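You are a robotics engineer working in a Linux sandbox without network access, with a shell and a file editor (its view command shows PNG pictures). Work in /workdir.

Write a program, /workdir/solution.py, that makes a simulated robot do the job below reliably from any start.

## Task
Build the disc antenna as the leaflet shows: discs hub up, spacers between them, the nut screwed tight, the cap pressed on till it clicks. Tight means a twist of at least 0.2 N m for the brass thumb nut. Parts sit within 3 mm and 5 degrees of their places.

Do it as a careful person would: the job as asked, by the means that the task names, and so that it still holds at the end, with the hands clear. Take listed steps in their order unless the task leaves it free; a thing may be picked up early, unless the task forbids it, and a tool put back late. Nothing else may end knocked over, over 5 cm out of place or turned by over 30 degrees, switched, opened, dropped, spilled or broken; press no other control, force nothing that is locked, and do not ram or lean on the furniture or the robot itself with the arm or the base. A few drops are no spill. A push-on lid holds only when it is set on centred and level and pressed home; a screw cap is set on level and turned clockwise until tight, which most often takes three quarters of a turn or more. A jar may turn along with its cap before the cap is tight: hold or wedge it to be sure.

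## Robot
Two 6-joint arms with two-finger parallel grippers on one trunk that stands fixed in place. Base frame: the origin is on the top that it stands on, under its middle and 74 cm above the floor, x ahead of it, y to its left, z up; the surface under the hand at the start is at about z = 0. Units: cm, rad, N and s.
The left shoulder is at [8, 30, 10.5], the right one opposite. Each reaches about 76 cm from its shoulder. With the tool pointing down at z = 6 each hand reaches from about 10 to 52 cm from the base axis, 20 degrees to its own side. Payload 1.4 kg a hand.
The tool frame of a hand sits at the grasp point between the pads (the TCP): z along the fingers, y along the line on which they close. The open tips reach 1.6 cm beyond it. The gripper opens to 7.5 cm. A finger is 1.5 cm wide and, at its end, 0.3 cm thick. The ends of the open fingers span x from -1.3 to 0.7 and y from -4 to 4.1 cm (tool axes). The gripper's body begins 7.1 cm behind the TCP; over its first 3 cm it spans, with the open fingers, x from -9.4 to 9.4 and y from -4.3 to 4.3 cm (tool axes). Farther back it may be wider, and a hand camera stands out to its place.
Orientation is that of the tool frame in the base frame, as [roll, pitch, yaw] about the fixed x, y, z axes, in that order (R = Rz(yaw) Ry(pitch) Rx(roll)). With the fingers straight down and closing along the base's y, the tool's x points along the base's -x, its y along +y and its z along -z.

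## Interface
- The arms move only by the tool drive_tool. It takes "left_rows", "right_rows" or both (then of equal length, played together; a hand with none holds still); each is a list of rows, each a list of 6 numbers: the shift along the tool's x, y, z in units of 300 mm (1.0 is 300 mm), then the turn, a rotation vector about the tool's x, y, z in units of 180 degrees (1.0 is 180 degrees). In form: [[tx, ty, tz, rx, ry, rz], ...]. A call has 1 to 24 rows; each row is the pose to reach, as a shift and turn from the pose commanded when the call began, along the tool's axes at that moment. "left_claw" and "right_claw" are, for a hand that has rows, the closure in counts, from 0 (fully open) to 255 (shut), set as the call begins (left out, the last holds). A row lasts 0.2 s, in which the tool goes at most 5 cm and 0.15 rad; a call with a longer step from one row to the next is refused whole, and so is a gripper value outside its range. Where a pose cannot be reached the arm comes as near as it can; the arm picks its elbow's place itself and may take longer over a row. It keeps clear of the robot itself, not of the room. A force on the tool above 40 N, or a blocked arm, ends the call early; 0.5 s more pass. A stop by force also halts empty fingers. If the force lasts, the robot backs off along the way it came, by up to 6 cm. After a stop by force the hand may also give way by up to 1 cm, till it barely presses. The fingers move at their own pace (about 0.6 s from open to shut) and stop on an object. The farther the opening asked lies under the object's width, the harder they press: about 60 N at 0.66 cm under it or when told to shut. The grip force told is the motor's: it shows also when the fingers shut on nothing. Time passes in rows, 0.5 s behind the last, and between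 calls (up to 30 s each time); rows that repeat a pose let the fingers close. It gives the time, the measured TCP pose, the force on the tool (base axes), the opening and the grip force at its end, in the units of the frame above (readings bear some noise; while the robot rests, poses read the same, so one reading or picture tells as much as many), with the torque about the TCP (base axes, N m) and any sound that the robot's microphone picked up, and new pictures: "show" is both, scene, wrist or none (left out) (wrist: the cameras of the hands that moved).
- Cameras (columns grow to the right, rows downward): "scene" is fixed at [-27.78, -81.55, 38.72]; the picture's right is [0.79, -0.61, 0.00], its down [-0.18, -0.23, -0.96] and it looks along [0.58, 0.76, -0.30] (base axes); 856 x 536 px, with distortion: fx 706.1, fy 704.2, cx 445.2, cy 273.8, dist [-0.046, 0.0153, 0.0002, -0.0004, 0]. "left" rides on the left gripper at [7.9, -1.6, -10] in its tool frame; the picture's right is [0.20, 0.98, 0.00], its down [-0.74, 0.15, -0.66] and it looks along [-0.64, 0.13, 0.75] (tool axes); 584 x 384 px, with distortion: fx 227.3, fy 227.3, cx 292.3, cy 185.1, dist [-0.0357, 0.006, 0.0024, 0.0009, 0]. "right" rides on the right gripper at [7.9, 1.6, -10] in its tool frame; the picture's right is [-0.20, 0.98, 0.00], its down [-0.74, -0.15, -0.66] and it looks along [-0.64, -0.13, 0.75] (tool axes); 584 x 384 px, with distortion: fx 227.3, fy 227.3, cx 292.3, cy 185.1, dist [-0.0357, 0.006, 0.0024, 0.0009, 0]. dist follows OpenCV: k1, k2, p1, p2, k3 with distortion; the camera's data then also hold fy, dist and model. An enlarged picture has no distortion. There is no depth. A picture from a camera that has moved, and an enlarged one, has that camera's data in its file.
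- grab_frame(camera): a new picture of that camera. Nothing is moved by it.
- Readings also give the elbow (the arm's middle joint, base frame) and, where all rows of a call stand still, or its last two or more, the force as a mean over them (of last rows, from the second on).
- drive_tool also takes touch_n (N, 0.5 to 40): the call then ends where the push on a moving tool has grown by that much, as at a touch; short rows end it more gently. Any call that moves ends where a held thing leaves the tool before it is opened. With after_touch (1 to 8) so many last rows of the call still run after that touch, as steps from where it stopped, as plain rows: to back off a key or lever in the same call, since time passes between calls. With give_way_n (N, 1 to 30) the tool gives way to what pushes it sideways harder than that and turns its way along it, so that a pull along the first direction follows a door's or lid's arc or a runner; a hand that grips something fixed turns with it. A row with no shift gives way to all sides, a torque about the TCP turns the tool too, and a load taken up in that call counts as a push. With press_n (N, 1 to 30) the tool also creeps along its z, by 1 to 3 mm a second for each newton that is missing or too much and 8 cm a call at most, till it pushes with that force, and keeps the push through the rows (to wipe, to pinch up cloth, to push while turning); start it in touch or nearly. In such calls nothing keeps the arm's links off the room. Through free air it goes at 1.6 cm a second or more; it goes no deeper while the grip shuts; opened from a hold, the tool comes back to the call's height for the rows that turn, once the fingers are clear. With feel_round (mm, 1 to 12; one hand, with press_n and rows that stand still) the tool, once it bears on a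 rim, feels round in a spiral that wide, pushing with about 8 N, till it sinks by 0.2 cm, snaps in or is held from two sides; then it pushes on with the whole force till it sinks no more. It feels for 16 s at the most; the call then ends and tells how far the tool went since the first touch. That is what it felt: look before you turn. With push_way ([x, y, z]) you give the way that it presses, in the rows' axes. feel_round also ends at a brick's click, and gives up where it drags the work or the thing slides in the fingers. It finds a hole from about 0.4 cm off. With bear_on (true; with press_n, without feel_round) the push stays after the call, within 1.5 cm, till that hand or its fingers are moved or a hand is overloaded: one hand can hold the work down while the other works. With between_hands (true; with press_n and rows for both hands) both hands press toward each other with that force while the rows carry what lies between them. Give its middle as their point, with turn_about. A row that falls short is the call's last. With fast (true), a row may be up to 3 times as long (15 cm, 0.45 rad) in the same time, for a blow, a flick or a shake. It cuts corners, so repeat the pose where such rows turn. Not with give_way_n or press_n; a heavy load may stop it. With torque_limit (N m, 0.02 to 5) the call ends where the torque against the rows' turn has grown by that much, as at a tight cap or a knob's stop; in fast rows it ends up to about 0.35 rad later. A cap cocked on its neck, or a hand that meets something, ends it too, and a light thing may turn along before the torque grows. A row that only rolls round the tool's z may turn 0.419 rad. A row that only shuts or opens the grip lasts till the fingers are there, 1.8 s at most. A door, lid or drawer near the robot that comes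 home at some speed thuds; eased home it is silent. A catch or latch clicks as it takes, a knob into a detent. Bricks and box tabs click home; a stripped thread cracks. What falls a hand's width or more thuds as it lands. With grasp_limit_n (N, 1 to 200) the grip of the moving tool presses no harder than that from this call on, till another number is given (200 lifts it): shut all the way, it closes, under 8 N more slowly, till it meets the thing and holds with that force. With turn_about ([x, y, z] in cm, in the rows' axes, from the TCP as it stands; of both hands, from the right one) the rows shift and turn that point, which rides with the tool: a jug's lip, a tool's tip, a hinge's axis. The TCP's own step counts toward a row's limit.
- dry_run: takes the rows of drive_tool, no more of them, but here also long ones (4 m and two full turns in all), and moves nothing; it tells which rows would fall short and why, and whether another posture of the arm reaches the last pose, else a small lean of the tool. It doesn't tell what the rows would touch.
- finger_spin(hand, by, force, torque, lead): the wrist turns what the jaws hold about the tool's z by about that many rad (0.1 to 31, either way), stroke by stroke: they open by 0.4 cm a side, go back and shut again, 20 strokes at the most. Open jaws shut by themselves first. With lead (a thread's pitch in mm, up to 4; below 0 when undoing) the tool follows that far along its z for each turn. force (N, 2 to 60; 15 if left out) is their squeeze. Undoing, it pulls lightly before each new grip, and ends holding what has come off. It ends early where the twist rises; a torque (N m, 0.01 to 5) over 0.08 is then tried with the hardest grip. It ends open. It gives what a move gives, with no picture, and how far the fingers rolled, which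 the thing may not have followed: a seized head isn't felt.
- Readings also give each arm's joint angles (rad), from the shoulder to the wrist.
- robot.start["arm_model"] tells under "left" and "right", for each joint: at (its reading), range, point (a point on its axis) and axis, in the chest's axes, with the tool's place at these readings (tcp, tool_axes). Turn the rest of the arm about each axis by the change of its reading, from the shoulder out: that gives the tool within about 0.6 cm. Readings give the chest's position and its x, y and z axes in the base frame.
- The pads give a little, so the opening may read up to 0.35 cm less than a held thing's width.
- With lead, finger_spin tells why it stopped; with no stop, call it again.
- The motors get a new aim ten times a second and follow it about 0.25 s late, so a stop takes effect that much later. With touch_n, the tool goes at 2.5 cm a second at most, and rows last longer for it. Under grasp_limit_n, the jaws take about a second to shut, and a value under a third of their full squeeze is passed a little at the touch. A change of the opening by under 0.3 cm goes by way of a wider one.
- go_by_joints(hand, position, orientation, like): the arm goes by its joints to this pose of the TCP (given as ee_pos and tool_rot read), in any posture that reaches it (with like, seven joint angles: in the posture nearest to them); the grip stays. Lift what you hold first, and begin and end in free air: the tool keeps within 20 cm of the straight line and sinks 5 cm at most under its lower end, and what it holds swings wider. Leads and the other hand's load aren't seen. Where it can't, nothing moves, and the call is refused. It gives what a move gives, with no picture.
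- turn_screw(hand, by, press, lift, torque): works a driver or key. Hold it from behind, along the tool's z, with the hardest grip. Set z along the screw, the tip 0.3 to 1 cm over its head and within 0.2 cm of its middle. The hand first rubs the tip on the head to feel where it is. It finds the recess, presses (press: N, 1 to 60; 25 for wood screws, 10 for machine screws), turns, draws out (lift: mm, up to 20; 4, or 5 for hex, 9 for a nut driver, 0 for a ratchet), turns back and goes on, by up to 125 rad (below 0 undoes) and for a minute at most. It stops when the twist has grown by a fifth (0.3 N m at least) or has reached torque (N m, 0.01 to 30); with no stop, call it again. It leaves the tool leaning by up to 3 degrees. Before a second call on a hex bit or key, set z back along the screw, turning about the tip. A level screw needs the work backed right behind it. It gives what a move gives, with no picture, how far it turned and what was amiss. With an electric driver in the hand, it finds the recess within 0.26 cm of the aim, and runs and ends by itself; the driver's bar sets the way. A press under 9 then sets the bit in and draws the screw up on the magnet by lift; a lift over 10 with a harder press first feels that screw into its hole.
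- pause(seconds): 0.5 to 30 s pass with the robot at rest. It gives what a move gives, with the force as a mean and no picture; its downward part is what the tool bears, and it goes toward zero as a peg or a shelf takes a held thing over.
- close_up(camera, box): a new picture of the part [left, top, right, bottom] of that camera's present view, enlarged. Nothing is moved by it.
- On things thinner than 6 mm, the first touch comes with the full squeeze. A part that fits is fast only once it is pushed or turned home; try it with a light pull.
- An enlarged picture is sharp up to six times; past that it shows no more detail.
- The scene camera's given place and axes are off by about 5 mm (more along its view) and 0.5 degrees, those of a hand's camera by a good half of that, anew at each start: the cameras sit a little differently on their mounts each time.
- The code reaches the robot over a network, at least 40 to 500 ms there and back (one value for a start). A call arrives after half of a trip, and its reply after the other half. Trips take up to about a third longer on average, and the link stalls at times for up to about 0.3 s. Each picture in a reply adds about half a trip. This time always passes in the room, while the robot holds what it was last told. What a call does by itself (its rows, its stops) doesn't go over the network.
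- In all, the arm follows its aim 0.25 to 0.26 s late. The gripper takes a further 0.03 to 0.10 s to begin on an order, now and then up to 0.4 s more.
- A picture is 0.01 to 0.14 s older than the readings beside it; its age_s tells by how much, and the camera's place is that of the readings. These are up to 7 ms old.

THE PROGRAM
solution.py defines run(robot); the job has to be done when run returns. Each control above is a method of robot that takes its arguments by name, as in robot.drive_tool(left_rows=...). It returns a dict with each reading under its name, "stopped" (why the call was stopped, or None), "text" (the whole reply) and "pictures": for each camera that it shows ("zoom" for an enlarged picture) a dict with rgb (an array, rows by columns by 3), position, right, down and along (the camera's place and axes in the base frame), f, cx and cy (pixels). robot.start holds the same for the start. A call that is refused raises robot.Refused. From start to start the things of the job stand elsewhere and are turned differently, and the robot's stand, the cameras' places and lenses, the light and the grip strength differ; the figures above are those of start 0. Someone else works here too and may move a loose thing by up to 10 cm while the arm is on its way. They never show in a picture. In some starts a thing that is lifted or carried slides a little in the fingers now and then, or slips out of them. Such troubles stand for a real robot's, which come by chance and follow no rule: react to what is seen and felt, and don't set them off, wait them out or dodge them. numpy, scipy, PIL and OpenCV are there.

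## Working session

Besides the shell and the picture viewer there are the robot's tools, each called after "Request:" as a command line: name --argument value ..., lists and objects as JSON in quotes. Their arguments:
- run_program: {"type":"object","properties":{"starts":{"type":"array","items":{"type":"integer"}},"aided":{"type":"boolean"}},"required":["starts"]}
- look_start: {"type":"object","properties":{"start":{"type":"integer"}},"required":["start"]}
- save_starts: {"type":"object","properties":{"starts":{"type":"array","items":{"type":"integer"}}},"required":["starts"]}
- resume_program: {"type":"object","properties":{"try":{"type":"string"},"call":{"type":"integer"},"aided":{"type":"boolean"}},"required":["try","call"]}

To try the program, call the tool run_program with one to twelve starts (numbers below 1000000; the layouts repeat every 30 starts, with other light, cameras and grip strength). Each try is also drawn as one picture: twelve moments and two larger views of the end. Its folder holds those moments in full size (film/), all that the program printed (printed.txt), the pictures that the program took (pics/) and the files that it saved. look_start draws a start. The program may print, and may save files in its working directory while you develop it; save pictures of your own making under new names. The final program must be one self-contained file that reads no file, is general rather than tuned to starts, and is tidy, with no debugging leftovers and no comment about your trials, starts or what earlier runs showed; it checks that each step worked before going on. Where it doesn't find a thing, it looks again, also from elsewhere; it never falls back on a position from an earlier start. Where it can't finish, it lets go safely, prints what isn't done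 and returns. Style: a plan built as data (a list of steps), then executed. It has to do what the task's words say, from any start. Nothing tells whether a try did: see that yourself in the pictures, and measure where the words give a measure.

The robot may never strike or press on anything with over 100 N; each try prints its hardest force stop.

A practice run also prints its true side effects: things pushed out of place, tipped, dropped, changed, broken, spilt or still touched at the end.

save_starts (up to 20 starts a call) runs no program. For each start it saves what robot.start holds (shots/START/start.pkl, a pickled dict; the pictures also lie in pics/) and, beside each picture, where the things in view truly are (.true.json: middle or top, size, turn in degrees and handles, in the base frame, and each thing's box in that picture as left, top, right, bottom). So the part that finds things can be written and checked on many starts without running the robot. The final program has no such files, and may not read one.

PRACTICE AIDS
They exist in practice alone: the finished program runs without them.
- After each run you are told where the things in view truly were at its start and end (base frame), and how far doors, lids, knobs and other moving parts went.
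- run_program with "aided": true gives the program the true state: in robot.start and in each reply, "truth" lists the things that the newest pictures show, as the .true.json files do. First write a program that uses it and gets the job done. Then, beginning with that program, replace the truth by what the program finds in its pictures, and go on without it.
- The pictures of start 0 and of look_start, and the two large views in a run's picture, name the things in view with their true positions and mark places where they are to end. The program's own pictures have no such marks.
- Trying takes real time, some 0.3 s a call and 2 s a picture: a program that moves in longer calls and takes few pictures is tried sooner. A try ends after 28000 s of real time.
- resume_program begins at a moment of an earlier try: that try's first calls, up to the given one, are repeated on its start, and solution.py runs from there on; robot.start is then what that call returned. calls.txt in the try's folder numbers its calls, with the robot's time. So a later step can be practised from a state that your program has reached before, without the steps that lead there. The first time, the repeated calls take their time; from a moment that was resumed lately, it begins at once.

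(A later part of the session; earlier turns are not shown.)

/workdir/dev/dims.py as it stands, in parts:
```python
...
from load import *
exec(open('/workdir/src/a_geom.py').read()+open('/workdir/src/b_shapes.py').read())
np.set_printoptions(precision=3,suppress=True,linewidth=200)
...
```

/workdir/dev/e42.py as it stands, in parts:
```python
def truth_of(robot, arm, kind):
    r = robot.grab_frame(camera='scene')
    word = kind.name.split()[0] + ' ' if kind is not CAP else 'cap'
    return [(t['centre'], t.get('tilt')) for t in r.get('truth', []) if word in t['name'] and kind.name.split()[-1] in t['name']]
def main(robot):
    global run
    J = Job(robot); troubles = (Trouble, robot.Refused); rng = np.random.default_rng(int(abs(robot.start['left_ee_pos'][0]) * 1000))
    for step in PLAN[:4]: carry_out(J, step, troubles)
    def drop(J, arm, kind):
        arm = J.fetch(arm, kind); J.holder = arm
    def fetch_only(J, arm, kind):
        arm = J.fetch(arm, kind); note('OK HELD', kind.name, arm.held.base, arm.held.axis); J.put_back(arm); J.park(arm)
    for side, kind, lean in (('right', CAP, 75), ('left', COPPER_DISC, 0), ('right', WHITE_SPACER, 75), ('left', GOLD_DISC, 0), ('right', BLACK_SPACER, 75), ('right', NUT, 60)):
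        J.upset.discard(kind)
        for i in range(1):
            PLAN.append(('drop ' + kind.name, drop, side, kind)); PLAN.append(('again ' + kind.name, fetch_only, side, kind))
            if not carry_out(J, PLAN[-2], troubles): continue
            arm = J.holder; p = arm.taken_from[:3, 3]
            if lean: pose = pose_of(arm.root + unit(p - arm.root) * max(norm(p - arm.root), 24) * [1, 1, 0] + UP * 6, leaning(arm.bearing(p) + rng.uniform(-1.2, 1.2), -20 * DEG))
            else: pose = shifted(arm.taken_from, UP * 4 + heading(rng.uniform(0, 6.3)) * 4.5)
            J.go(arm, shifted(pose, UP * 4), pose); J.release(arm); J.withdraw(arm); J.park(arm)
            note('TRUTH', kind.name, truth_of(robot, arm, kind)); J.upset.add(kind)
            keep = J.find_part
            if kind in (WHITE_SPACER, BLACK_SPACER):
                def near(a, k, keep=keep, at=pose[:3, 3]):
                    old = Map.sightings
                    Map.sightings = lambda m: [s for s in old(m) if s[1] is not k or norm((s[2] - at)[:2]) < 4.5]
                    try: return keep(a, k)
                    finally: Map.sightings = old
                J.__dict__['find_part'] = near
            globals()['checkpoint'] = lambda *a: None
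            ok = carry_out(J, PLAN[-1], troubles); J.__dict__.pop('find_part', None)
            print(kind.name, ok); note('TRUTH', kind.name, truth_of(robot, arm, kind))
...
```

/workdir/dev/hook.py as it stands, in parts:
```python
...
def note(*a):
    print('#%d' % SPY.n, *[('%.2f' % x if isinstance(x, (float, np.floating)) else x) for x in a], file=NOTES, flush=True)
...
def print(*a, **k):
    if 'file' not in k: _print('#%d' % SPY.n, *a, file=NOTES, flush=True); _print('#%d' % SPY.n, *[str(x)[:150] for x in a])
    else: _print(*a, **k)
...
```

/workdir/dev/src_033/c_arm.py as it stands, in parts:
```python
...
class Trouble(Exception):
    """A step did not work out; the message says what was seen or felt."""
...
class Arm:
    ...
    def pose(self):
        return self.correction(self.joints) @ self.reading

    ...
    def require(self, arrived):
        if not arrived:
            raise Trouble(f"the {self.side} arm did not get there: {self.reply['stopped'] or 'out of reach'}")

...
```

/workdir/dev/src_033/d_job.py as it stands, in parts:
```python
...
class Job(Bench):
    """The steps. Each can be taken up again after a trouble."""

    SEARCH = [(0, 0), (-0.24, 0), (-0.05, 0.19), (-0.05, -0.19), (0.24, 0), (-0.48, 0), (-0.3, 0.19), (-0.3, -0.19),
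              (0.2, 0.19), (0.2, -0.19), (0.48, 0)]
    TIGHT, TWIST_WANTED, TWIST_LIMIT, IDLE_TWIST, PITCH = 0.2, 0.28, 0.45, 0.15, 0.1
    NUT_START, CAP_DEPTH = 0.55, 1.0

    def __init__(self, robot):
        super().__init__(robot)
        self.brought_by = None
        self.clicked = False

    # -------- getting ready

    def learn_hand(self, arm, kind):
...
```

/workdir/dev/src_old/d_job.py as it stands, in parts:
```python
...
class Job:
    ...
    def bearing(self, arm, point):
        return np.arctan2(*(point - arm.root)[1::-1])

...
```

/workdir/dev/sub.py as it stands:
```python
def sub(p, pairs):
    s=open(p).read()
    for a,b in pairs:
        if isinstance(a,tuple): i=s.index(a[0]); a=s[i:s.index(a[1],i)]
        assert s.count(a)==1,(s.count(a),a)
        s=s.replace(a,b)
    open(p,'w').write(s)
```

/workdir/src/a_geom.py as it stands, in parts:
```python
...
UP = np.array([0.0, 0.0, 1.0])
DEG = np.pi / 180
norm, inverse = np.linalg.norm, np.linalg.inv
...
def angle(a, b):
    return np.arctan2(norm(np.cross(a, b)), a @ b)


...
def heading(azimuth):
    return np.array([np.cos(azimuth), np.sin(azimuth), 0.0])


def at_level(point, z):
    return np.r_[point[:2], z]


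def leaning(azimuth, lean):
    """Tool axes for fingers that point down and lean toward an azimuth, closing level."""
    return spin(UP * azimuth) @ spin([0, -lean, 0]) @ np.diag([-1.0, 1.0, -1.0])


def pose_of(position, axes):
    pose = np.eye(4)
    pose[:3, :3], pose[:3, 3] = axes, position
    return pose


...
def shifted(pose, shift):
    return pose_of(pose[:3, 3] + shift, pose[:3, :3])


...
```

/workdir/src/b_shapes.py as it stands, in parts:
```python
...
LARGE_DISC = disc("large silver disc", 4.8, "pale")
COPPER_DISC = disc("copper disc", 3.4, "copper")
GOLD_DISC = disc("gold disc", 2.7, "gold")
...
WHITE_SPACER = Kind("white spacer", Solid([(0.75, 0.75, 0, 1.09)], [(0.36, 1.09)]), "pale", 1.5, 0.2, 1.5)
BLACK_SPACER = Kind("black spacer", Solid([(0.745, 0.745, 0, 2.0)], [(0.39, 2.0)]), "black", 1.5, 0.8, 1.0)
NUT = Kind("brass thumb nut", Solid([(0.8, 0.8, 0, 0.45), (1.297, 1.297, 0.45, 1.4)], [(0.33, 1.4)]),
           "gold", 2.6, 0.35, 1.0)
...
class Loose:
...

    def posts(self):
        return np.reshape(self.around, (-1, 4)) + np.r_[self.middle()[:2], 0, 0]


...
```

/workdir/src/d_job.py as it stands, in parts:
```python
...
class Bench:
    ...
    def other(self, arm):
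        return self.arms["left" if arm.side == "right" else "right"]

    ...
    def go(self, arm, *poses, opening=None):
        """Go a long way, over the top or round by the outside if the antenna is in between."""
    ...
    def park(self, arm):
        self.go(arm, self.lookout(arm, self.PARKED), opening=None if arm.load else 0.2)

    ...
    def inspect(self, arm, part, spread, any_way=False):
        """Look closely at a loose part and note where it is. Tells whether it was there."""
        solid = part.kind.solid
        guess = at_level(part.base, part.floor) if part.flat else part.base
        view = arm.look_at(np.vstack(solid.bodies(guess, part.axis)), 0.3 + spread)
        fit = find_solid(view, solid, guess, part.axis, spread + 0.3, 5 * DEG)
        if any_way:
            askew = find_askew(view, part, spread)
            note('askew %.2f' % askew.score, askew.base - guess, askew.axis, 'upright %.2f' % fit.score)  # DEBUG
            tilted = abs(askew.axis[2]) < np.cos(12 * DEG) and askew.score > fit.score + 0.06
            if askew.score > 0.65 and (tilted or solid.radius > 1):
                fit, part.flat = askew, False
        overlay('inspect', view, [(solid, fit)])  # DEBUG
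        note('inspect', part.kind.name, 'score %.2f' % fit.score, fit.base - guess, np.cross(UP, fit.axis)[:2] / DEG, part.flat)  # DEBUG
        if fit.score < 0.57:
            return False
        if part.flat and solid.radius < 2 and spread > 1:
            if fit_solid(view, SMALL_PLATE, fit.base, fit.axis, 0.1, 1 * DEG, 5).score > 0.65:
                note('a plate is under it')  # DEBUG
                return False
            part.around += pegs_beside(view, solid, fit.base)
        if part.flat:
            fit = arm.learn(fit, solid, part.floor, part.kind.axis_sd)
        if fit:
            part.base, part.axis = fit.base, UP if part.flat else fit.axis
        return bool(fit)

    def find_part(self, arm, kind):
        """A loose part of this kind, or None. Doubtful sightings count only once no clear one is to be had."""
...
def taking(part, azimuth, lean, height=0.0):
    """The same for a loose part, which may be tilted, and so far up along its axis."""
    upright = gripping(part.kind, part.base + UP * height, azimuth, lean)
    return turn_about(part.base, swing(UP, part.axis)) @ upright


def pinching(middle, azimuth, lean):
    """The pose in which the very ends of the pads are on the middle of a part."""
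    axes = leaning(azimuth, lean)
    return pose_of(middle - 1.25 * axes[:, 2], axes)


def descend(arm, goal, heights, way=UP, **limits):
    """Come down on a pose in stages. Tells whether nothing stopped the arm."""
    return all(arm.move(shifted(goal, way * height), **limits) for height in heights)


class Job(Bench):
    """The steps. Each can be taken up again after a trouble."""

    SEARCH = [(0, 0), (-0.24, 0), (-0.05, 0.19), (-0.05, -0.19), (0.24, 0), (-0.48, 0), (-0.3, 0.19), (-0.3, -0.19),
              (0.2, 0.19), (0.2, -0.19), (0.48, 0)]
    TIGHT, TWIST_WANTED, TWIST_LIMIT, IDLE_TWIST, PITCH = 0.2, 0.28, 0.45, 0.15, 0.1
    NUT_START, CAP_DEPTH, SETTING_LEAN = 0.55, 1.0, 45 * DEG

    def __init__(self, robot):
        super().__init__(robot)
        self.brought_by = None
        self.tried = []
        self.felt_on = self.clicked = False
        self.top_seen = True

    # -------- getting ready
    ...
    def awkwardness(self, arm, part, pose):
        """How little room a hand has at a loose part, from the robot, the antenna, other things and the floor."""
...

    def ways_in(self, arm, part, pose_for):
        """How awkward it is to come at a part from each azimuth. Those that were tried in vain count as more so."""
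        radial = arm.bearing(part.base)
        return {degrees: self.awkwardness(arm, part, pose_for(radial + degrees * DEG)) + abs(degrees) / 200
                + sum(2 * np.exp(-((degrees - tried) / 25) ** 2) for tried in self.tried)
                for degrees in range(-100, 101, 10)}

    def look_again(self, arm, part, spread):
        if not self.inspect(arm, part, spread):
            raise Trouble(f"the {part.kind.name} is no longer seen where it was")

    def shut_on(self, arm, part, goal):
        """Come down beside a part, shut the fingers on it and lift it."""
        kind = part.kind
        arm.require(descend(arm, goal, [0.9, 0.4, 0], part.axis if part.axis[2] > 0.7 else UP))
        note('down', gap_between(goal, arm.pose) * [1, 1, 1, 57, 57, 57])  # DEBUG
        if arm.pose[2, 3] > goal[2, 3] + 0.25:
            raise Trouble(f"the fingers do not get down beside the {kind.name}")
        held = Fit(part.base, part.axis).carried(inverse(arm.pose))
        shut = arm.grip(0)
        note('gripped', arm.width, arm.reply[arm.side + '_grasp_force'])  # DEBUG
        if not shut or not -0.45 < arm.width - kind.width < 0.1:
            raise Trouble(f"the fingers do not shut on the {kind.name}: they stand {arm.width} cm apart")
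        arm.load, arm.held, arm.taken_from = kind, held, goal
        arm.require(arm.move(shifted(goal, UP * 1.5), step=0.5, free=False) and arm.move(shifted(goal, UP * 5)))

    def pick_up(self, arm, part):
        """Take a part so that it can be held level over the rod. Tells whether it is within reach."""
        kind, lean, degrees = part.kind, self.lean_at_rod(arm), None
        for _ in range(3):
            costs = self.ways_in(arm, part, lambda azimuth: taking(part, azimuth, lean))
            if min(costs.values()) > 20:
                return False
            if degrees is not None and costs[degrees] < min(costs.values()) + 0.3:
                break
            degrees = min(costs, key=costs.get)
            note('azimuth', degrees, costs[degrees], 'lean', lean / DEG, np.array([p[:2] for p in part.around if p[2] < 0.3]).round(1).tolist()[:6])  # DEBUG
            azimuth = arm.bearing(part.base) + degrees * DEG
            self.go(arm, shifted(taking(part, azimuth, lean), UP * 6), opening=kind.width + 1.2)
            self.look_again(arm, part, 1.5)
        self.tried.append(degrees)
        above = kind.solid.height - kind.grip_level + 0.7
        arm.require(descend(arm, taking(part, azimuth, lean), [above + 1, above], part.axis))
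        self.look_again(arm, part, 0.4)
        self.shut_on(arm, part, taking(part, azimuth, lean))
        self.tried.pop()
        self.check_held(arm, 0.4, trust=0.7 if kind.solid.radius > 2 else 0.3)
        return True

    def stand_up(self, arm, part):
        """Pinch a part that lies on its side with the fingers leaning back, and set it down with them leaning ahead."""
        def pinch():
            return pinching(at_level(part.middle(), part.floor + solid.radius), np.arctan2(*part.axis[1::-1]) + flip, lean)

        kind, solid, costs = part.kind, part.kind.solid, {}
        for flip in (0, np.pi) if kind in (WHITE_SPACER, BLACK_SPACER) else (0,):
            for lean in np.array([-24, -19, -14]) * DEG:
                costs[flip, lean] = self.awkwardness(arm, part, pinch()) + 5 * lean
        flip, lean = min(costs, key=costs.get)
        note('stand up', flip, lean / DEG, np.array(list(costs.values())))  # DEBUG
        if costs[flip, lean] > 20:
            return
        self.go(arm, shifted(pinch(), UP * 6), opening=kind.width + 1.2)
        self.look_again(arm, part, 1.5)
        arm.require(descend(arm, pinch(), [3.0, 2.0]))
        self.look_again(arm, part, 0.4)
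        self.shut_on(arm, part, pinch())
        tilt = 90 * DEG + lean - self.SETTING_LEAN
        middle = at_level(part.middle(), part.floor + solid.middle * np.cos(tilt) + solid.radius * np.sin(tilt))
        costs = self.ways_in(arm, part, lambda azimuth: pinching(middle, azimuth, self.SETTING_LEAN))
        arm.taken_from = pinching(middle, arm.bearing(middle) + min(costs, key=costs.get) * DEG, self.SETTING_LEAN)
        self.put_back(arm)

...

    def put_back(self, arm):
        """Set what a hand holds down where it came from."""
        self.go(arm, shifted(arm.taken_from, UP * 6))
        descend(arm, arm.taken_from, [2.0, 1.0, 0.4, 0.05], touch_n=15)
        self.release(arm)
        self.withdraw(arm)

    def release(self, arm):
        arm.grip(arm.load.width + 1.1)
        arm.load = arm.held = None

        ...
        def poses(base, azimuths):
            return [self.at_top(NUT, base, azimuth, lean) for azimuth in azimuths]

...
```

Request:
run_program --starts '[66,68]' --aided true

```text
start 66: the program crashed; ended at 350 s after 248 calls; force stops 0; side effects: da wide is still touched; picture: runs/036_start66/film.png
truly, at the start (base frame, cm): antenna foot middle [36.7, -1.5, 10.4], turned -120.0 degrees; large silver disc middle [40.6, 26.7, 1.0], turned -80.0 degrees; short white spacer middle [27.8, -27.5, 1.0], turned -90.0 degrees; copper disc middle [43.4, 16.5, 1.0], turned -80.0 degrees; short white spacer middle [27.8, -34.5, 1.0], turned -90.0 degrees; gold disc middle [28.9, 26.0, 1.0], turned -80.0 degrees; long black spacer middle [27.8, -41.5, 1.4], turned -90.0 degrees; small silver disc middle [29.9, 13.8, 1.0], turned -80.0 degrees; long black spacer middle [34.4, -27.5, 1.4], turned -90.0 degrees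; small silver disc middle [34.0, 19.5, 1.0], turned -80.0 degrees; long black spacer middle [33.4, -33.8, 1.4], turned -31.0 degrees; small silver disc middle [42.4, -28.5, 1.0], turned -90.0 degrees; brass thumb nut middle [42.4, -35.7, 1.1], turned -90.0 degrees; red tip cap middle [42.4, -41.9, 1.2], turned -90.0 degrees; spacer tray middle [35.6, -34.5, 0.6], turned -90.0 degrees; disc tray middle [36.0, 21.1, 0.6], turned -80.0 degrees
truly, at the end (base frame, cm): antenna foot middle [44.3, 1.8, 10.4], turned -126.0 degrees; large silver disc middle [40.6, 26.7, 1.0], turned -80.0 degrees; short white spacer middle [27.8, -27.5, 1.0], turned -90.0 degrees; copper disc middle [44.9, 12.2, 1.7], turned -81.0 degrees; short white spacer middle [30.9, -33.0, 1.0], turned 20.0 degrees; gold disc middle [26.7, 27.5, 7.9], turned -80.0 degrees; long black spacer middle [27.8, -41.5, 1.4], turned -90.0 degrees; small silver disc middle [29.9, 13.8, 1.0], turned -80.0 degrees; long black spacer middle [34.4, -27.5, 1.4], turned -90.0 degrees; small silver disc middle [34.0, 19.5, 1.0], turned -80.0 degrees; long black spacer middle [33.4, -33.8, 1.4], turned -30.0 degrees; small silver disc middle [42.4, -28.5, 1.0], turned -90.0 degrees; brass thumb nut middle [42.4, -35.7, 1.1], turned -90.0 degrees; red tip cap middle [41.5, -41.8, 1.1], turned -94.0 degrees; disc tray middle [36.0, 21.1, 0.6], turned -80.0 degrees; blue test plug middle [25.9, 40.5, 0.6], turned 90.0 degrees
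#35 find the rod with the left hand: the left camera does not see the rod where it was
#115 again red cap: no red cap is in sight and in reach
#143 again red cap: no red cap is in sight and in reach
#143 red cap False
#187 copper disc True
#231 white spacer True
Traceback (most recent call last):
  File "solution.py", line 1771, in run
    if 'main' in globals(): return main(SPY)
                                   ~~~~^^^^^
  File "solution.py", line 1802, in main
    J.go(arm, shifted(pose, UP * 4), pose); J.release(arm); J.withdraw(arm); J.park(arm)
    ~~~~^^^^^^^^^^^^^^^^^^^^^^^^^^^^^^^^^^
  File "solution.py", line 992, in go
    arm.require(arm.drive(best[1], True, opening=opening))
    ~~~~~~~~~~~^^^^^^^^^^^^^^^^^^^^^^^^^^^^^^^^^^^^^^^^^^^
  File "solution.py", line 850, in require
    raise Trouble(f"the {self.side} arm did not get there: {self.reply['stopped'] or 'out of reach'}")
<run_path>.Trouble: the left arm did not get there: out of reach

start 68: the program crashed; ended at 483 s after 276 calls; force stops 0; side effects: da wide is still touched; picture: runs/036_start68/film.png
truly, at the start (base frame, cm): antenna foot middle [17.3, 12.4, 10.4], turned -10.0 degrees; large silver disc middle [30.1, 43.1, 1.0], turned -89.0 degrees; short white spacer middle [17.9, -13.2, 1.0], turned -88.0 degrees; copper disc middle [31.5, 32.6, 1.0], turned -89.0 degrees; short white spacer middle [19.0, -19.2, 1.0], turned -50.0 degrees; gold disc middle [18.4, 44.1, 1.0], turned -89.0 degrees; long black spacer middle [18.3, -25.0, 1.4], turned 167.0 degrees; small silver disc middle [17.7, 31.9, 1.0], turned -89.0 degrees; long black spacer middle [24.4, -12.9, 1.4], turned -88.0 degrees; long black spacer middle [24.7, -19.9, 1.4], turned -88.0 degrees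; small silver disc middle [32.5, -13.7, 1.0], turned -88.0 degrees; brass thumb nut middle [32.7, -20.9, 1.1], turned -88.0 degrees; red tip cap middle [34.7, -25.7, 1.2], turned -94.0 degrees; spacer tray middle [25.9, -19.9, 0.6], turned -88.0 degrees; red test lead middle [28.1, -42.0, 0.3]; disc tray middle [24.7, 38.2, 0.6], turned -89.0 degrees
truly, at the end (base frame, cm): antenna foot middle [17.3, 12.4, 10.4], turned -10.0 degrees; large silver disc middle [30.1, 43.2, 1.0], turned -89.0 degrees; short white spacer middle [17.9, -13.2, 1.0], turned -88.0 degrees; copper disc middle [34.6, 35.7, 1.4], turned -89.0 degrees; short white spacer middle [21.3, -10.4, 1.1], turned 167.0 degrees; gold disc middle [14.2, 42.6, 7.1], turned -87.0 degrees; long black spacer middle [18.3, -25.0, 1.4], turned 167.0 degrees; small silver disc middle [17.7, 31.9, 1.0], turned -89.0 degrees; long black spacer middle [24.5, -12.9, 1.4], turned -88.0 degrees; small silver disc middle [22.6, 37.0, 1.0], turned -89.0 degrees; long black spacer middle [24.7, -19.9, 1.4], turned -88.0 degrees; small silver disc middle [32.5, -13.7, 1.0], turned -88.0 degrees; brass thumb nut middle [32.7, -20.9, 1.1], turned -88.0 degrees; red tip cap middle [32.8, -24.8, 1.2], turned 105.0 degrees; disc tray middle [24.7, 38.2, 0.6], turned -89.0 degrees; blue test plug middle [15.9, 55.5, 0.6], turned 90.0 degrees
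#108 red cap True
#156 copper disc True
#219 again white spacer: no white spacer is in sight and in reach
#259 again white spacer: no white spacer is in sight and in reach
#259 white spacer False
Traceback (most recent call last):
  File "solution.py", line 1771, in run
    if 'main' in globals(): return main(SPY)
                                   ~~~~^^^^^
  File "solution.py", line 1802, in main
    J.go(arm, shifted(pose, UP * 4), pose); J.release(arm); J.withdraw(arm); J.park(arm)
    ~~~~^^^^^^^^^^^^^^^^^^^^^^^^^^^^^^^^^^
  File "solution.py", line 992, in go
    arm.require(arm.drive(best[1], True, opening=opening))
    ~~~~~~~~~~~^^^^^^^^^^^^^^^^^^^^^^^^^^^^^^^^^^^^^^^^^^^
  File "solution.py", line 850, in require
    raise Trouble(f"the {self.side} arm did not get there: {self.reply['stopped'] or 'out of reach'}")
<run_path>.Trouble: the left arm did not get there: out of reach
```

```bash
cd /workdir
for s in 66 68; do echo "=== $s"; grep -v learn runs/036_start$s/notes.txt | awk '/drop red/,0' | cut -c1-190 | head -90; done
```

```text
=== 66
#67 ===== drop red cap real 103 cpu 16
#71 sighting 0.32 [ 41.99 -42.76   0.4 ]
#72 inspect red cap score 0.81 [-0.52  0.47  0.61] [-2.89 -2.93] True
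#72 azimuth 70 0.38 lean 38.00 [[-0.9, -3.9], [-0.5, -3.9], [-0.1, -4.0], [0.0, -4.0], [0.3, -3.9], [0.6, -3.9]]
#74 inspect red cap score 0.79 [ 0.13 -0.11 -0.11] [ 1.63 -2.1 ] True
#77 inspect red cap score 0.76 [ 0.06  0.08 -0.13] [ 1.14 -1.35] True
#80 down [-0.05  0.03 -0.09  0.08  0.05  0.1 ]
#81 gripped 1.25 54.80
#84 held score 0.90 [ 0.65 -0.02  1.9 ] [-0.03  0.04 -0.03] [ 0.32 -1.33 -0.25] 1.25
#89 TRUTH red cap [([41.5, -41.8, 1.1], 90)]
#89 ===== again red cap real 133 cpu 18
#91 sighting 1.14 [ 40.52 -41.89   0.4 ]
#92 askew 0.88 [-0.23 -0.11  0.41] [ 1.   -0.05  0.04] upright 0.51
#92 inspect red cap score 0.88 [-0.23 -0.11  0.41] [ 3.01 57.17] False
#92 stand up 0 -19.00 [120.24 119.34 119.78]
#94 sighting 1.02 [ 40.77 -42.01   0.4 ]
#95 askew 0.91 [-0.57  0.38  1.26] [ 0.88 -0.26 -0.4 ] upright 0.56
#95 inspect red cap score 0.91 [-0.57  0.38  1.26] [14.95 50.23] False
#115 again red cap: no red cap is in sight and in reach
#119 sighting 1.12 [ 40.65 -41.89   0.4 ]
#120 askew 0.85 [-0.67  0.12  0.74] [ 1.   -0.06  0.04] upright 0.51
#120 inspect red cap score 0.85 [-0.67  0.12  0.74] [ 3.59 57.14] False
#120 stand up 0 -19.00 [119.73 119.34 119.78]
#122 sighting 1.09 [ 40.77 -42.14   0.4 ]
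#123 askew 0.89 [-0.46  0.31  1.16] [ 0.88 -0.26 -0.39] upright 0.52
#123 inspect red cap score 0.89 [-0.46  0.31  1.16] [15.05 50.48] False
#143 again red cap: no red cap is in sight and in reach
#143 red cap False
#144 TRUTH red cap [([41.5, -41.8, 1.1], 90)]
#144 ===== drop copper disc real 216 cpu 31
#146 sighting 0.30 [42.9 16.3  0.4]
#147 inspect copper disc score 0.90 [ 0.37 -0.11 -0.2 ] [0.08 0.14] True
#147 azimuth 0 0.00 lean 34.00 []
#149 inspect copper disc score 0.89 [ 0.01 -0.02  0.02] [ 0.08 -0.19] True
#152 inspect copper disc score 0.80 [-0.06  0.09  0.02] [0.05 0.03] True
#155 down [ 0.07  0.04 -0.   -0.05 -0.03 -0.02]
#156 gripped 1.41 55.40
#159 held score 0.78 [0.73 0.   1.83] [ 0.05  0.06 -0.02] [ 0.1   0.16 -0.07] 1.40
#164 TRUTH copper disc [([45.0, 12.3, 1.5], 9)]
#164 ===== again copper disc real 241 cpu 33
#166 sighting 0.79 [45.32 11.34  0.4 ]
#167 askew 0.87 [-0.5   0.5   0.47] [-0.03  0.16  0.99] upright 0.87
#167 inspect copper disc score 0.87 [-0.5   0.5   0.47] [-8.89 -1.49] False
#167 azimuth -10 0.10 lean 34.00 [[3.9, 0.2]]
#169 inspect copper disc score 0.84 [-0.02 -0.09  0.04] [-9.08 -1.54] False
#172 inspect copper disc score 0.81 [-0.08  0.    0.04] [-9.08 -1.43] False
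#175 down [ 0.08  0.   -0.02  0.03  0.03  0.24]
#176 gripped 1.48 54.80
#179 held score 0.79 [ 0.76 -0.    1.77] [ 0.09  0.05 -0.06] [ 0.03  0.26 -0.02] 1.48
#179 OK HELD copper disc [0.75 0.   1.78] [-0.56  0.   -0.83]
#187 copper disc True
#188 TRUTH copper disc [([44.9, 12.2, 1.7], 11)]
#188 ===== drop white spacer real 274 cpu 35
#190 sighting 0.26 [ 27.26 -34.82   0.4 ]
#191 inspect white spacer score 0.67 [-0.28  0.21  0.43] [-1.76 -2.14] True
#191 azimuth 70 0.40 lean 38.00 [[0.7, 1.3], [0.6, 1.4], [0.8, 1.2]]
#193 inspect white spacer score 0.66 [ 0.31 -0.12  0.  ] [ 0.28 -0.45] True
#196 inspect white spacer score 0.72 [-0.06  0.    0.07] [ 1.06 -0.87] True
#199 down [-0.03 -0.06  0.02 -0.06  0.02  0.06]
#200 gripped 1.31 54.70
#203 held score 0.78 [0.52 0.01 1.74] [-0.04  0.   -0.11] [-0.53 -0.58  0.41] 1.30
#208 TRUTH white spacer [([27.8, -27.5, 1.0], 0), ([31.0, -32.9, 1.0], 0)]
#208 ===== again white spacer real 303 cpu 37
#210 sighting 0.79 [ 30.36 -33.34   0.4 ]
#211 askew 0.71 [-0.55  0.25  0.57] [ 0.93 -0.26 -0.25] upright 0.70
#211 inspect white spacer score 0.70 [-0.2   0.15  0.14] [-1.53 -1.43] True
#211 azimuth 0 0.00 lean 38.00 []
#211   go via 1 room 0.0
#213 inspect white spacer score 0.64 [ 0.13 -0.21 -0.11] [-1.44 -0.61] True
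#216 inspect white spacer score 0.69 [-0.12  0.08 -0.  ] [-0.24 -0.38] True
#219 down [ 0.02 -0.04 -0.    0.1  -0.14 -0.17]
#220 gripped 1.26 54.60
#223 held score 0.85 [ 0.63 -0.01  1.79] [ 0.01 -0.04  0.01] [ 0.21  0.54 -0.16] 1.26
#223 OK HELD white spacer [ 0.63 -0.01  1.79] [-0.62  0.01 -0.78]
#231 white spacer True
#232 TRUTH white spacer [([27.8, -27.5, 1.0], 0), ([30.9, -33.0, 1.0], 0)]
#232 ===== drop gold disc real 335 cpu 39
#234 sighting 0.08 [28.78 25.71  0.4 ]
#235 inspect gold disc score 0.90 [-0.05  0.09  0.07] [ 0.08 -0.24] True
#235 azimuth 10 0.05 lean 34.00 []
#235   go via 1 room 0.0
#237 inspect gold disc score 0.84 [0.02 0.02 0.2 ] [ 0.26 -0.12] True
#240 inspect gold disc score 0.78 [-0.08 -0.03  0.09] [0.13 0.15] True
#243 down [ 0.    0.01  0.05  0.15  0.07 -0.11]
#244 gripped 1.50 54.80
#247 held score 0.76 [0.7 0.  1.9] [ 0.04  0.02 -0.03] [-0.16  0.33  0.11] 1.50
#248 !! ["left OOR: row 2 (row 2: the arm would meet the robot's body"]
=== 68
#43 ===== drop red cap real 74 cpu 9
#45 sighting 0.25 [ 34.08 -25.77   0.4 ]
#46 inspect red cap score 0.84 [-0.17  0.05  0.34] [ 0.12 -2.91] True
#46 azimuth 0 0.00 lean 32.00 [[3.7, 1.1], [3.8, -1.2], [3.8, -0.9], [3.8, -0.5], [3.8, -0.1], [3.8, 0.3]]
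#48 inspect red cap score 0.85 [ 0.23 -0.29  0.12] [-0.6  -2.56] True
#51 inspect red cap score 0.80 [ 0.06 -0.05 -0.02] [-0.32 -1.78] True
#54 down [ 0.04 -0.07 -0.04  0.09  0.04 -0.15]
#55 gripped 1.28 50.10
#58 held score 0.88 [ 0.62 -0.03  1.99] [-0.08 -0.1   0.02] [ 0.34 -1.15 -0.21] 1.28
#63 TRUTH red cap [([33.1, -25.3, 1.1], 90)]
#63 ===== again red cap real 110 cpu 11
#65 sighting 0.39 [ 32.22 -25.28   0.4 ]
#66 askew 0.92 [ 0.01 -0.69  0.43] [0.33 0.94 0.05] upright 0.57
#66 inspect red cap score 0.92 [ 0.01 -0.69  0.43] [-53.96  19.06] False
#66 stand up 0 -19.00 [-0.97 -1.4  -1.22]
#68 inspect red cap score 0.87 [-0.29 -0.31  0.19] [-53.42  20.54] False
#71 inspect red cap score 0.90 [ 0.02 -0.09 -0.01] [-53.3   20.86] False
#74 down [-0.07  0.01 -0.07 -0.08  0.12 -0.16]
#75 gripped 1.27 49.50
#87 sighting 0.24 [ 32.22 -24.9    0.4 ]
#88 askew 0.83 [-0.34 -0.03  0.29] [-0.05 -0.01  1.  ] upright 0.83
#88 inspect red cap score 0.83 [-0.37 -0.03  0.32] [ 0.61 -2.63] True
#88 azimuth 30 0.16 lean 32.00 [[-0.2, 2.8], [0.1, 2.7], [0.0, 2.4], [-0.4, 2.9], [0.2, 2.7], [-0.2, 2.7]]
#90 inspect red cap score 0.83 [ 0.31 -0.05  0.06] [ 1.09 -2.2 ] True
#93 inspect red cap score 0.78 [ 0.03  0.11 -0.04] [ 1.08 -1.27] True
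#96 down [ 0.01 -0.06  0.01 -0.06  0.07 -0.16]
#97 gripped 1.28 49.60
#100 held score 0.85 [ 0.75 -0.02  2.03] [ 0.07 -0.07 -0.01] [ 0.35 -1.02 -0.21] 1.28
#100 OK HELD red cap [ 0.75 -0.03  2.03] [-0.51  0.01 -0.86]
#108 red cap True
#109 TRUTH red cap [([32.8, -24.8, 1.2], 0)]
#109 ===== drop copper disc real 194 cpu 17
#113 sighting 0.87 [31.75 31.68  0.4 ]
#114 inspect copper disc score 0.89 [ 0.09  0.1  -0.06] [0.2  0.06] True
#114 azimuth 0 0.00 lean 32.00 []
#116 inspect copper disc score 0.86 [0.08 0.07 0.1 ] [-0.14 -0.15] True
#119 inspect copper disc score 0.74 [ 0.02 -0.    0.03] [-0.06  0.06] True
#122 down [-0.01  0.07  0.09 -0.11 -0.15  0.1 ]
#123 gripped 1.49 49.30
#126 held score 0.75 [0.64 0.01 1.93] [-0.02  0.08 -0.03] [-0.12  0.26  0.07] 1.49
#131 TRUTH copper disc [([34.5, 35.6, 1.4], 7)]
#131 ===== again copper disc real 226 cpu 19
#135 sighting 0.76 [35.06 34.99  0.4 ]
#136 askew 0.86 [-0.12 -0.11  0.38] [-0.11 -0.01  0.99] upright 0.86
#136 inspect copper disc score 0.86 [-0.12 -0.11  0.38] [ 0.41 -6.54] False
#136 azimuth 0 0.00 lean 32.00 [[2.4, 3.1]]
#138 inspect copper disc score 0.82 [-0.   -0.04  0.01] [-0.   -6.62] False
#141 inspect copper disc score 0.77 [ 0.01 -0.01  0.01] [ 0.03 -6.61] False
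#144 down [-0.04  0.07 -0.    0.05 -0.08  0.16]
#145 gripped 1.48 49.50
#148 held score 0.77 [0.55 0.   1.93] [-0.04  0.08  0.02] [-0.19  0.08  0.12] 1.48
#148 OK HELD copper disc [0.56 0.   1.92] [-0.53 -0.   -0.85]
#156 copper disc True
#157 TRUTH copper disc [([34.6, 35.7, 1.4], 7)]
#157 ===== drop white spacer real 267 cpu 21
#163 sighting 0.03 [ 18.   -19.14   0.4 ]
#164 inspect white spacer score 0.88 [ 0.02  0.01 -0.2 ] [0.97 0.6 ] True
#164 azimuth 50 1.53 lean 32.00 [[-0.9, -1.0], [-0.9, -1.0], [-0.9, -1.0], [-0.9, -1.0], [-0.9, -1.0]]
#166 inspect white spacer score 0.82 [0.36 0.23 0.04] [1.23 0.2 ] True
#169 inspect white spacer score 0.75 [-0.03 -0.04  0.07] [0.97 0.12] True
#172 down [ 0.11 -0.01  0.03 -0.13 -0.07 -0.11]
#173 gripped 1.34 50.30
#176 held score 0.72 [ 0.68 -0.03  1.69] [ 0.1  -0.14 -0.14] [ 0.2   0.92 -0.13] 1.34
#181 TRUTH white spacer [([17.9, -13.2, 1.0], 0), ([21.3, -10.4, 1.1], 90)]
#181 ===== again white spacer real 307 cpu 24
#219 again white spacer: no white spacer is in sight and in reach
#259 again white spacer: no white spacer is in sight and in reach
#259 white spacer False
#260 TRUTH white spacer [([17.9, -13.2, 1.0], 0), ([21.3, -10.4, 1.1], 90)]
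#260 ===== drop gold disc real 452 cpu 36
#262 sighting 0.13 [18.99 43.39  0.4 ]
#263 inspect gold disc score 0.89 [ 0.01  0.13 -0.08] [0.42 0.17] True
#263 azimuth 30 0.15 lean 32.00 []
#265 inspect gold disc score 0.86 [-0.29  0.01  0.02] [0.26 0.67] True
#268 inspect gold disc score 0.73 [ 0.12 -0.07  0.07] [-0.07  0.45] True
#271 down [-0.    0.02  0.01  0.25  0.05  0.01]
#272 gripped 1.45 50.20
#275 held score 0.71 [0.53 0.01 1.93] [-0.12  0.02  0.05] [-0.27  0.29  0.17] 1.45
#276 !! ["left OOR: row 4 (row 4: the arm would meet the robot's body"]
```

```bash
cd /workdir; cat > /tmp/ed.py <<'E'
import sys; sys.path.insert(0,'dev')
from sub import sub
sub('src/b_shapes.py', [
('''    def posts(self):
''', '''    def is_lying(self):
        return self.axis[2] < 0.5

    def posts(self):
'''),
])
sub('src/d_job.py', [
('''        solid = part.kind.solid
        guess = at_level''', '''        solid = part.kind.solid
        if any_way:
            part.base, part.axis, part.flat = part.middle() - UP * solid.middle, UP, True
        guess = at_level'''),
('''    def look_again(self, arm, part, spread):
        if not self.inspect(arm, part, spread):''', '''    def look_again(self, arm, part, spread, any_way=False):
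        if not self.inspect(arm, part, spread, any_way):'''),
('part.axis if part.axis[2] > 0.7 else UP))', 'UP if part.is_lying() else part.axis))'),
('''def pinching(middle, azimuth, lean):
    """The pose in which the very ends of the pads are on the middle of a part."""
    axes = leaning(azimuth, lean)
    return pose_of(middle - 1.25 * axes[:, 2], axes)
''', '''def pinching(part, azimuth, lean, tilt=90 * DEG):
    """The pose in which the very ends of the pads are on the middle of a part that rests on its floor so tilted."""
    axes, solid = leaning(azimuth, lean), part.kind.solid
    middle = at_level(part.middle(), part.floor + solid.middle * np.cos(tilt) + solid.radius * np.sin(tilt))
    return pose_of(middle - 1.25 * axes[:, 2], axes)
'''),
(('''    def stand_up(self, arm, part):''', '''    def put_back(self, arm):'''),
'''    def best_pinch(self, arm, part):
        """How awkward it is to pinch a lying part, the turn from its axis, the lean, and whether it will then stand."""
        azimuth, either_way = np.arctan2(*part.axis[1::-1]), part.kind in (WHITE_SPACER, BLACK_SPACER)
        ways = [(flip, lean * DEG, lean < 0 and (either_way or not flip))
                for flip in (0, np.pi) for lean in (-24, -19, -14, 5, 20)]
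        return min((self.awkwardness(arm, part, pinching(part, azimuth + flip, lean)) + 5 * lean + 6 * (not stands),
                    flip, lean, stands) for flip, lean, stands in ways)

    def stand_up(self, arm, part):
        """Pinch a lying part with the fingers leaning back, and set it down with them leaning ahead.

        Where the arm can't lean back, the part is only turned to where it can. Tells whether the part was moved.
        """
        def pinch():
            return pinching(part, np.arctan2(*part.axis[1::-1]) + flip, lean)

        for any_way in (True, False):
            cost, flip, lean, stands = self.best_pinch(arm, part)
            note('stand up', cost, flip, lean / DEG, stands)  # DEBUG
            if cost > 25:
                return False
            self.go(arm, shifted(pinch(), UP * 6), opening=part.kind.width + 1.2)
            self.look_again(arm, part, 1.5, any_way)
            if not part.is_lying():
                return False
        arm.require(descend(arm, pinch(), [3.0, 2.0]))
        self.look_again(arm, part, 0.4)
        self.shut_on(arm, part, pinch())
        azimuths = arm.bearing(part.base) + np.arange(-100, 101, 10) * DEG
        if stands:
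            ways = [[pinching(part, azimuth, 45 * DEG, 45 * DEG + lean)] for azimuth in azimuths]
        else:
            ways = [[pinching(part, azimuth, lean), pinching(part, azimuth - flip, -24 * DEG)] for azimuth in azimuths]
        arm.taken_from = min(ways, key=lambda poses: sum(self.awkwardness(arm, part, pose) for pose in poses)
                             + angle(poses[0][:3, 0], arm.pose[:3, 0]) / 4)[0]
        self.put_back(arm)
        return True

    def fetch(self, arm, kind):
        """Get a part into this hand or, if it doesn't find one, into the other. Gives that hand."""
        hands = (arm, self.other(arm))
        for hand in hands:
            if hand.load is kind:
                return hand
        for hand in hands:
            part = self.find_part(hand, kind)
            for _ in range(2):
                if part and part.is_lying() and self.stand_up(hand, part):
                    part = self.find_part(hand, kind)
            if part and not part.is_lying() and self.pick_up(hand, part):
                return hand
            self.park(hand)
        raise Trouble(f"no {kind.name} is in sight and in reach")

'''),
('''    NUT_START, CAP_DEPTH, SETTING_LEAN = 0.55, 1.0, 45 * DEG
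''', '''    NUT_START, CAP_DEPTH = 0.55, 1.0
'''),
('''    def ways_in(self, arm, part, pose_for):''', '''    def ways_in(self, arm, part, lean):'''),
('''pose_for(radial + degrees * DEG))''', '''taking(part, radial + degrees * DEG, lean))'''),
('''self.ways_in(arm, part, lambda azimuth: taking(part, azimuth, lean))''', '''self.ways_in(arm, part, lean)'''),
])
sub('dev/e42.py', [
("heading(rng.uniform(0, 6.3)) * 4.5", "heading(arm.bearing(p) + rng.uniform(-1.7, 1.7)) * 4.5"),
("< 4.5]", "< 5.5 and s[2] is not None and all(norm((s[2] - o)[:2]) > 1.6 for o in others)]"),
("def near(a, k, keep=keep, at=pose[:3, 3]):", "others = [np.array(c) for c, t in truth_of(robot, arm, kind) if not t and norm((np.array(c) - pose[:3, 3])[:2]) > 2.5]\n                def near(a, k, keep=keep, at=pose[:3, 3], others=others):"),
("('left', COPPER_DISC, 0), ('right', WHITE_SPACER, 75), ('left', GOLD_DISC, 0), ('right', BLACK_SPACER, 75), ('right', NUT, 60)):", "('right', WHITE_SPACER, 75), ('left', GOLD_DISC, 0), ('right', BLACK_SPACER, 75), ('right', NUT, 60), ('left', LARGE_DISC, 0)):"),
("-20 * DEG))", "-28 * DEG))"),
("rng.uniform(-1.2, 1.2)", "rng.choice([-1, 1]) * rng.uniform(0.7, 1.5)"),
("            J.go(arm, shifted(pose, UP * 4), pose); J.release(arm);", "            try: J.go(arm, shifted(pose, UP * 4), pose)\n            except Trouble as t: print(t)\n            J.release(arm);"),
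])
E
python /tmp/ed.py; ./mk.sh dev/hook.py dev/e42.py
```

```text
(no output)
```

Request:
run_program --starts '[66,68,61]' --aided true

```text
start 66: the program crashed; ended at 80 s after 59 calls; force stops 0; side effects: none; picture: runs/037_start66/film.png
truly, at the start (base frame, cm): antenna foot middle [36.7, -1.5, 10.4], turned -120.0 degrees; large silver disc middle [40.6, 26.7, 1.0], turned -80.0 degrees; short white spacer middle [27.8, -27.5, 1.0], turned -90.0 degrees; copper disc middle [43.4, 16.5, 1.0], turned -80.0 degrees; short white spacer middle [27.8, -34.5, 1.0], turned -90.0 degrees; gold disc middle [28.9, 26.0, 1.0], turned -80.0 degrees; long black spacer middle [27.8, -41.5, 1.4], turned -90.0 degrees; small silver disc middle [29.9, 13.8, 1.0], turned -80.0 degrees; long black spacer middle [34.4, -27.5, 1.4], turned -90.0 degrees; small silver disc middle [34.0, 19.5, 1.0], turned -80.0 degrees; long black spacer middle [33.4, -33.8, 1.4], turned -31.0 degrees; small silver disc middle [42.4, -28.5, 1.0], turned -90.0 degrees; brass thumb nut middle [42.4, -35.7, 1.1], turned -90.0 degrees; red tip cap middle [42.4, -41.9, 1.2], turned -90.0 degrees; spacer tray middle [35.6, -34.5, 0.6], turned -90.0 degrees; disc tray middle [36.0, 21.1, 0.6], turned -80.0 degrees
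truly, at the end (base frame, cm): antenna foot middle [36.7, -1.5, 10.4], turned -120.0 degrees; large silver disc middle [40.6, 26.7, 1.0], turned -80.0 degrees; short white spacer middle [27.8, -27.5, 1.0], turned -90.0 degrees; copper disc middle [43.4, 16.5, 1.0], turned -80.0 degrees; short white spacer middle [27.8, -34.5, 1.0], turned -90.0 degrees; gold disc middle [28.9, 26.0, 1.0], turned -80.0 degrees; long black spacer middle [27.8, -41.5, 1.4], turned -90.0 degrees; small silver disc middle [29.9, 13.8, 1.0], turned -80.0 degrees; long black spacer middle [34.4, -27.5, 1.4], turned -90.0 degrees; small silver disc middle [34.0, 19.5, 1.0], turned -80.0 degrees; long black spacer middle [33.4, -33.8, 1.4], turned -30.0 degrees; small silver disc middle [42.4, -28.5, 1.0], turned -90.0 degrees; brass thumb nut middle [42.4, -35.7, 1.1], turned -90.0 degrees; spacer tray middle [35.6, -34.5, 0.6], turned -90.0 degrees; blue test plug middle [25.9, 40.5, 0.6], turned 90.0 degrees; blue test plug middle [25.9, 44.5, 0.6], turned 90.0 degrees
#59 drop red cap: the red cap is no longer seen where it was
Traceback (most recent call last):
  File "solution.py", line 1791, in run
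    if 'main' in globals(): return main(SPY)
                                   ~~~~^^^^^
  File "solution.py", line 1818, in main
    if not carry_out(J, PLAN[-2], troubles): continue
           ~~~~~~~~~^^^^^^^^^^^^^^^^^^^^^^^
  File "solution.py", line 1783, in carry_out
    return _carry_out(job, step, troubles)
  File "solution.py", line 1704, in carry_out
    job.regroup()
    ~~~~~~~~~~~^^
  File "solution.py", line 1784, in regroup
    def regroup(self): checkpoint(self, self.index); _regroup(self)
                       ~~~~~~~~~~^^^^^^^^^^^^^^^^^^
  File "solution.py", line 1773, in checkpoint
    import gzip; pickle.dump(st, gzip.open('cp%04d.gz' % SPY.n, 'wb'))
                 ~~~~~~~~~~~^^^^^^^^^^^^^^^^^^^^^^^^^^^^^^^^^^^^^^^^^^
_pickle.PicklingError: Can't pickle <class '<run_path>.Kind'>: import of module '<run_path>' failed

start 68: the program ran to its end; ended at 716 s after 412 calls; force stops 0; side effects: none; picture: runs/037_start68/film.png
truly, at the start (base frame, cm): antenna foot middle [17.3, 12.4, 10.4], turned -10.0 degrees; large silver disc middle [30.1, 43.1, 1.0], turned -89.0 degrees; short white spacer middle [17.9, -13.2, 1.0], turned -88.0 degrees; copper disc middle [31.5, 32.6, 1.0], turned -89.0 degrees; short white spacer middle [19.0, -19.2, 1.0], turned -50.0 degrees; gold disc middle [18.4, 44.1, 1.0], turned -89.0 degrees; long black spacer middle [18.3, -25.0, 1.4], turned 167.0 degrees; small silver disc middle [17.7, 31.9, 1.0], turned -89.0 degrees; long black spacer middle [24.4, -12.9, 1.4], turned -88.0 degrees; long black spacer middle [24.7, -19.9, 1.4], turned -88.0 degrees; small silver disc middle [32.5, -13.7, 1.0], turned -88.0 degrees; brass thumb nut middle [32.7, -20.9, 1.1], turned -88.0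 degrees; red tip cap middle [34.7, -25.7, 1.2], turned -94.0 degrees; spacer tray middle [25.9, -19.9, 0.6], turned -88.0 degrees; red test lead middle [28.1, -42.0, 0.3]; disc tray middle [24.7, 38.2, 0.6], turned -89.0 degrees
truly, at the end (base frame, cm): antenna foot middle [17.3, 12.4, 10.4], turned -10.0 degrees; large silver disc middle [31.5, 47.4, 1.5], turned -85.0 degrees; short white spacer middle [17.8, -13.1, 1.0], turned -88.0 degrees; copper disc middle [31.5, 32.6, 1.0], turned -89.0 degrees; short white spacer middle [30.7, -18.7, 1.0], turned 11.0 degrees; gold disc middle [20.4, 47.8, 1.4], turned -89.0 degrees; long black spacer middle [18.2, -24.9, 1.4], turned 167.0 degrees; small silver disc middle [17.7, 31.9, 1.0], turned -89.0 degrees; long black spacer middle [24.4, -12.9, 1.4], turned -88.0 degrees; small silver disc middle [22.6, 37.0, 1.0], turned -89.0 degrees; long black spacer middle [26.9, -12.5, 1.1], turned 11.0 degrees; small silver disc middle [32.5, -13.6, 1.0], turned -88.0 degrees; brass thumb nut middle [31.4, -22.5, 1.1], turned -29.0 degrees; red tip cap middle [29.5, -25.8, 1.1], turned 122.0 degrees; disc tray middle [24.7, 38.2, 0.6], turned -89.0 degrees; red test plug middle [15.9, -40.0, 0.6], turned 90.0 degrees
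#76 again red cap: the fingers do not get down beside the red cap
#93 again red cap: the fingers do not get down beside the red cap
#93 red cap False
#103 drop white spacer: the white spacer is no longer seen where it was
#177 white spacer True
#221 gold disc True
#283 again black spacer: no black spacer is in sight and in reach
#323 again black spacer: no black spacer is in sight and in reach
#323 black spacer False
#367 brass thumb nut True
#411 large silver disc True

start 61: the program ran to its end; ended at 900 s after 461 calls; force stops 0; side effects: none; picture: runs/037_start61/film.png
truly, at the start (base frame, cm): antenna foot middle [26.7, 1.8, 10.4], turned -61.0 degrees; large silver disc middle [36.0, 32.4, 1.0], turned -88.0 degrees; short white spacer middle [22.8, -22.5, 1.0], turned -90.0 degrees; copper disc middle [37.5, 21.9, 1.0], turned -88.0 degrees; short white spacer middle [22.8, -29.5, 1.0], turned -90.0 degrees; gold disc middle [24.2, 33.2, 1.0], turned -88.0 degrees; small silver disc middle [23.7, 20.9, 1.0], turned -88.0 degrees; long black spacer middle [28.0, -21.9, 1.4], turned 50.0 degrees; small silver disc middle [28.5, 26.1, 1.0], turned -88.0 degrees; long black spacer middle [29.4, -29.5, 1.4], turned -90.0 degrees; small silver disc middle [36.2, -23.6, 1.0], turned 93.0 degrees; brass thumb nut middle [37.4, -30.7, 1.1], turned -90.0 degrees; red tip cap middle [37.4, -36.9, 1.2], turned -90.0 degrees; spacer tray middle [30.6, -29.5, 0.6], turned -90.0 degrees; disc tray middle [30.6, 27.4, 0.6], turned -88.0 degrees; blue test lead middle [33.0, 47.5, 0.3]
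truly, at the end (base frame, cm): antenna foot middle [26.7, 1.8, 10.4], turned -61.0 degrees; large silver disc middle [37.8, 28.5, 1.1], turned -88.0 degrees; short white spacer middle [19.9, -29.6, 1.0], turned 42.0 degrees; copper disc middle [37.5, 21.9, 1.0], turned -88.0 degrees; short white spacer middle [22.9, -29.4, 1.0], turned -89.0 degrees; gold disc middle [25.3, 37.5, 1.5], turned -87.0 degrees; long black spacer middle [33.1, -33.2, 1.1], turned 163.0 degrees; small silver disc middle [23.7, 20.9, 1.0], turned -88.0 degrees; long black spacer middle [21.9, -27.1, 1.1], turned 158.0 degrees; small silver disc middle [28.5, 26.1, 1.0], turned -88.0 degrees; long black spacer middle [29.4, -29.5, 1.4], turned -90.0 degrees; small silver disc middle [36.2, -23.6, 1.0], turned 93.0 degrees; brass thumb nut middle [36.0, -32.6, 1.1], turned -27.0 degrees; red tip cap middle [39.0, -35.4, 1.2], turned -123.0 degrees; blue test plug middle [20.9, 45.5, 0.6], turned 90.0 degrees; blue test plug middle [20.9, 49.5, 0.6], turned 90.0 degrees
#141 red cap True
#180 again white spacer: the white spacer is not seen upright in the fingers
#219 again white spacer: the right arm did not get there: out of reach
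#219 white spacer False
#263 gold disc True
#324 again black spacer: no black spacer is in sight and in reach
#364 again black spacer: no black spacer is in sight and in reach
#364 black spacer False
#412 brass thumb nut True
#460 large silver disc True
```

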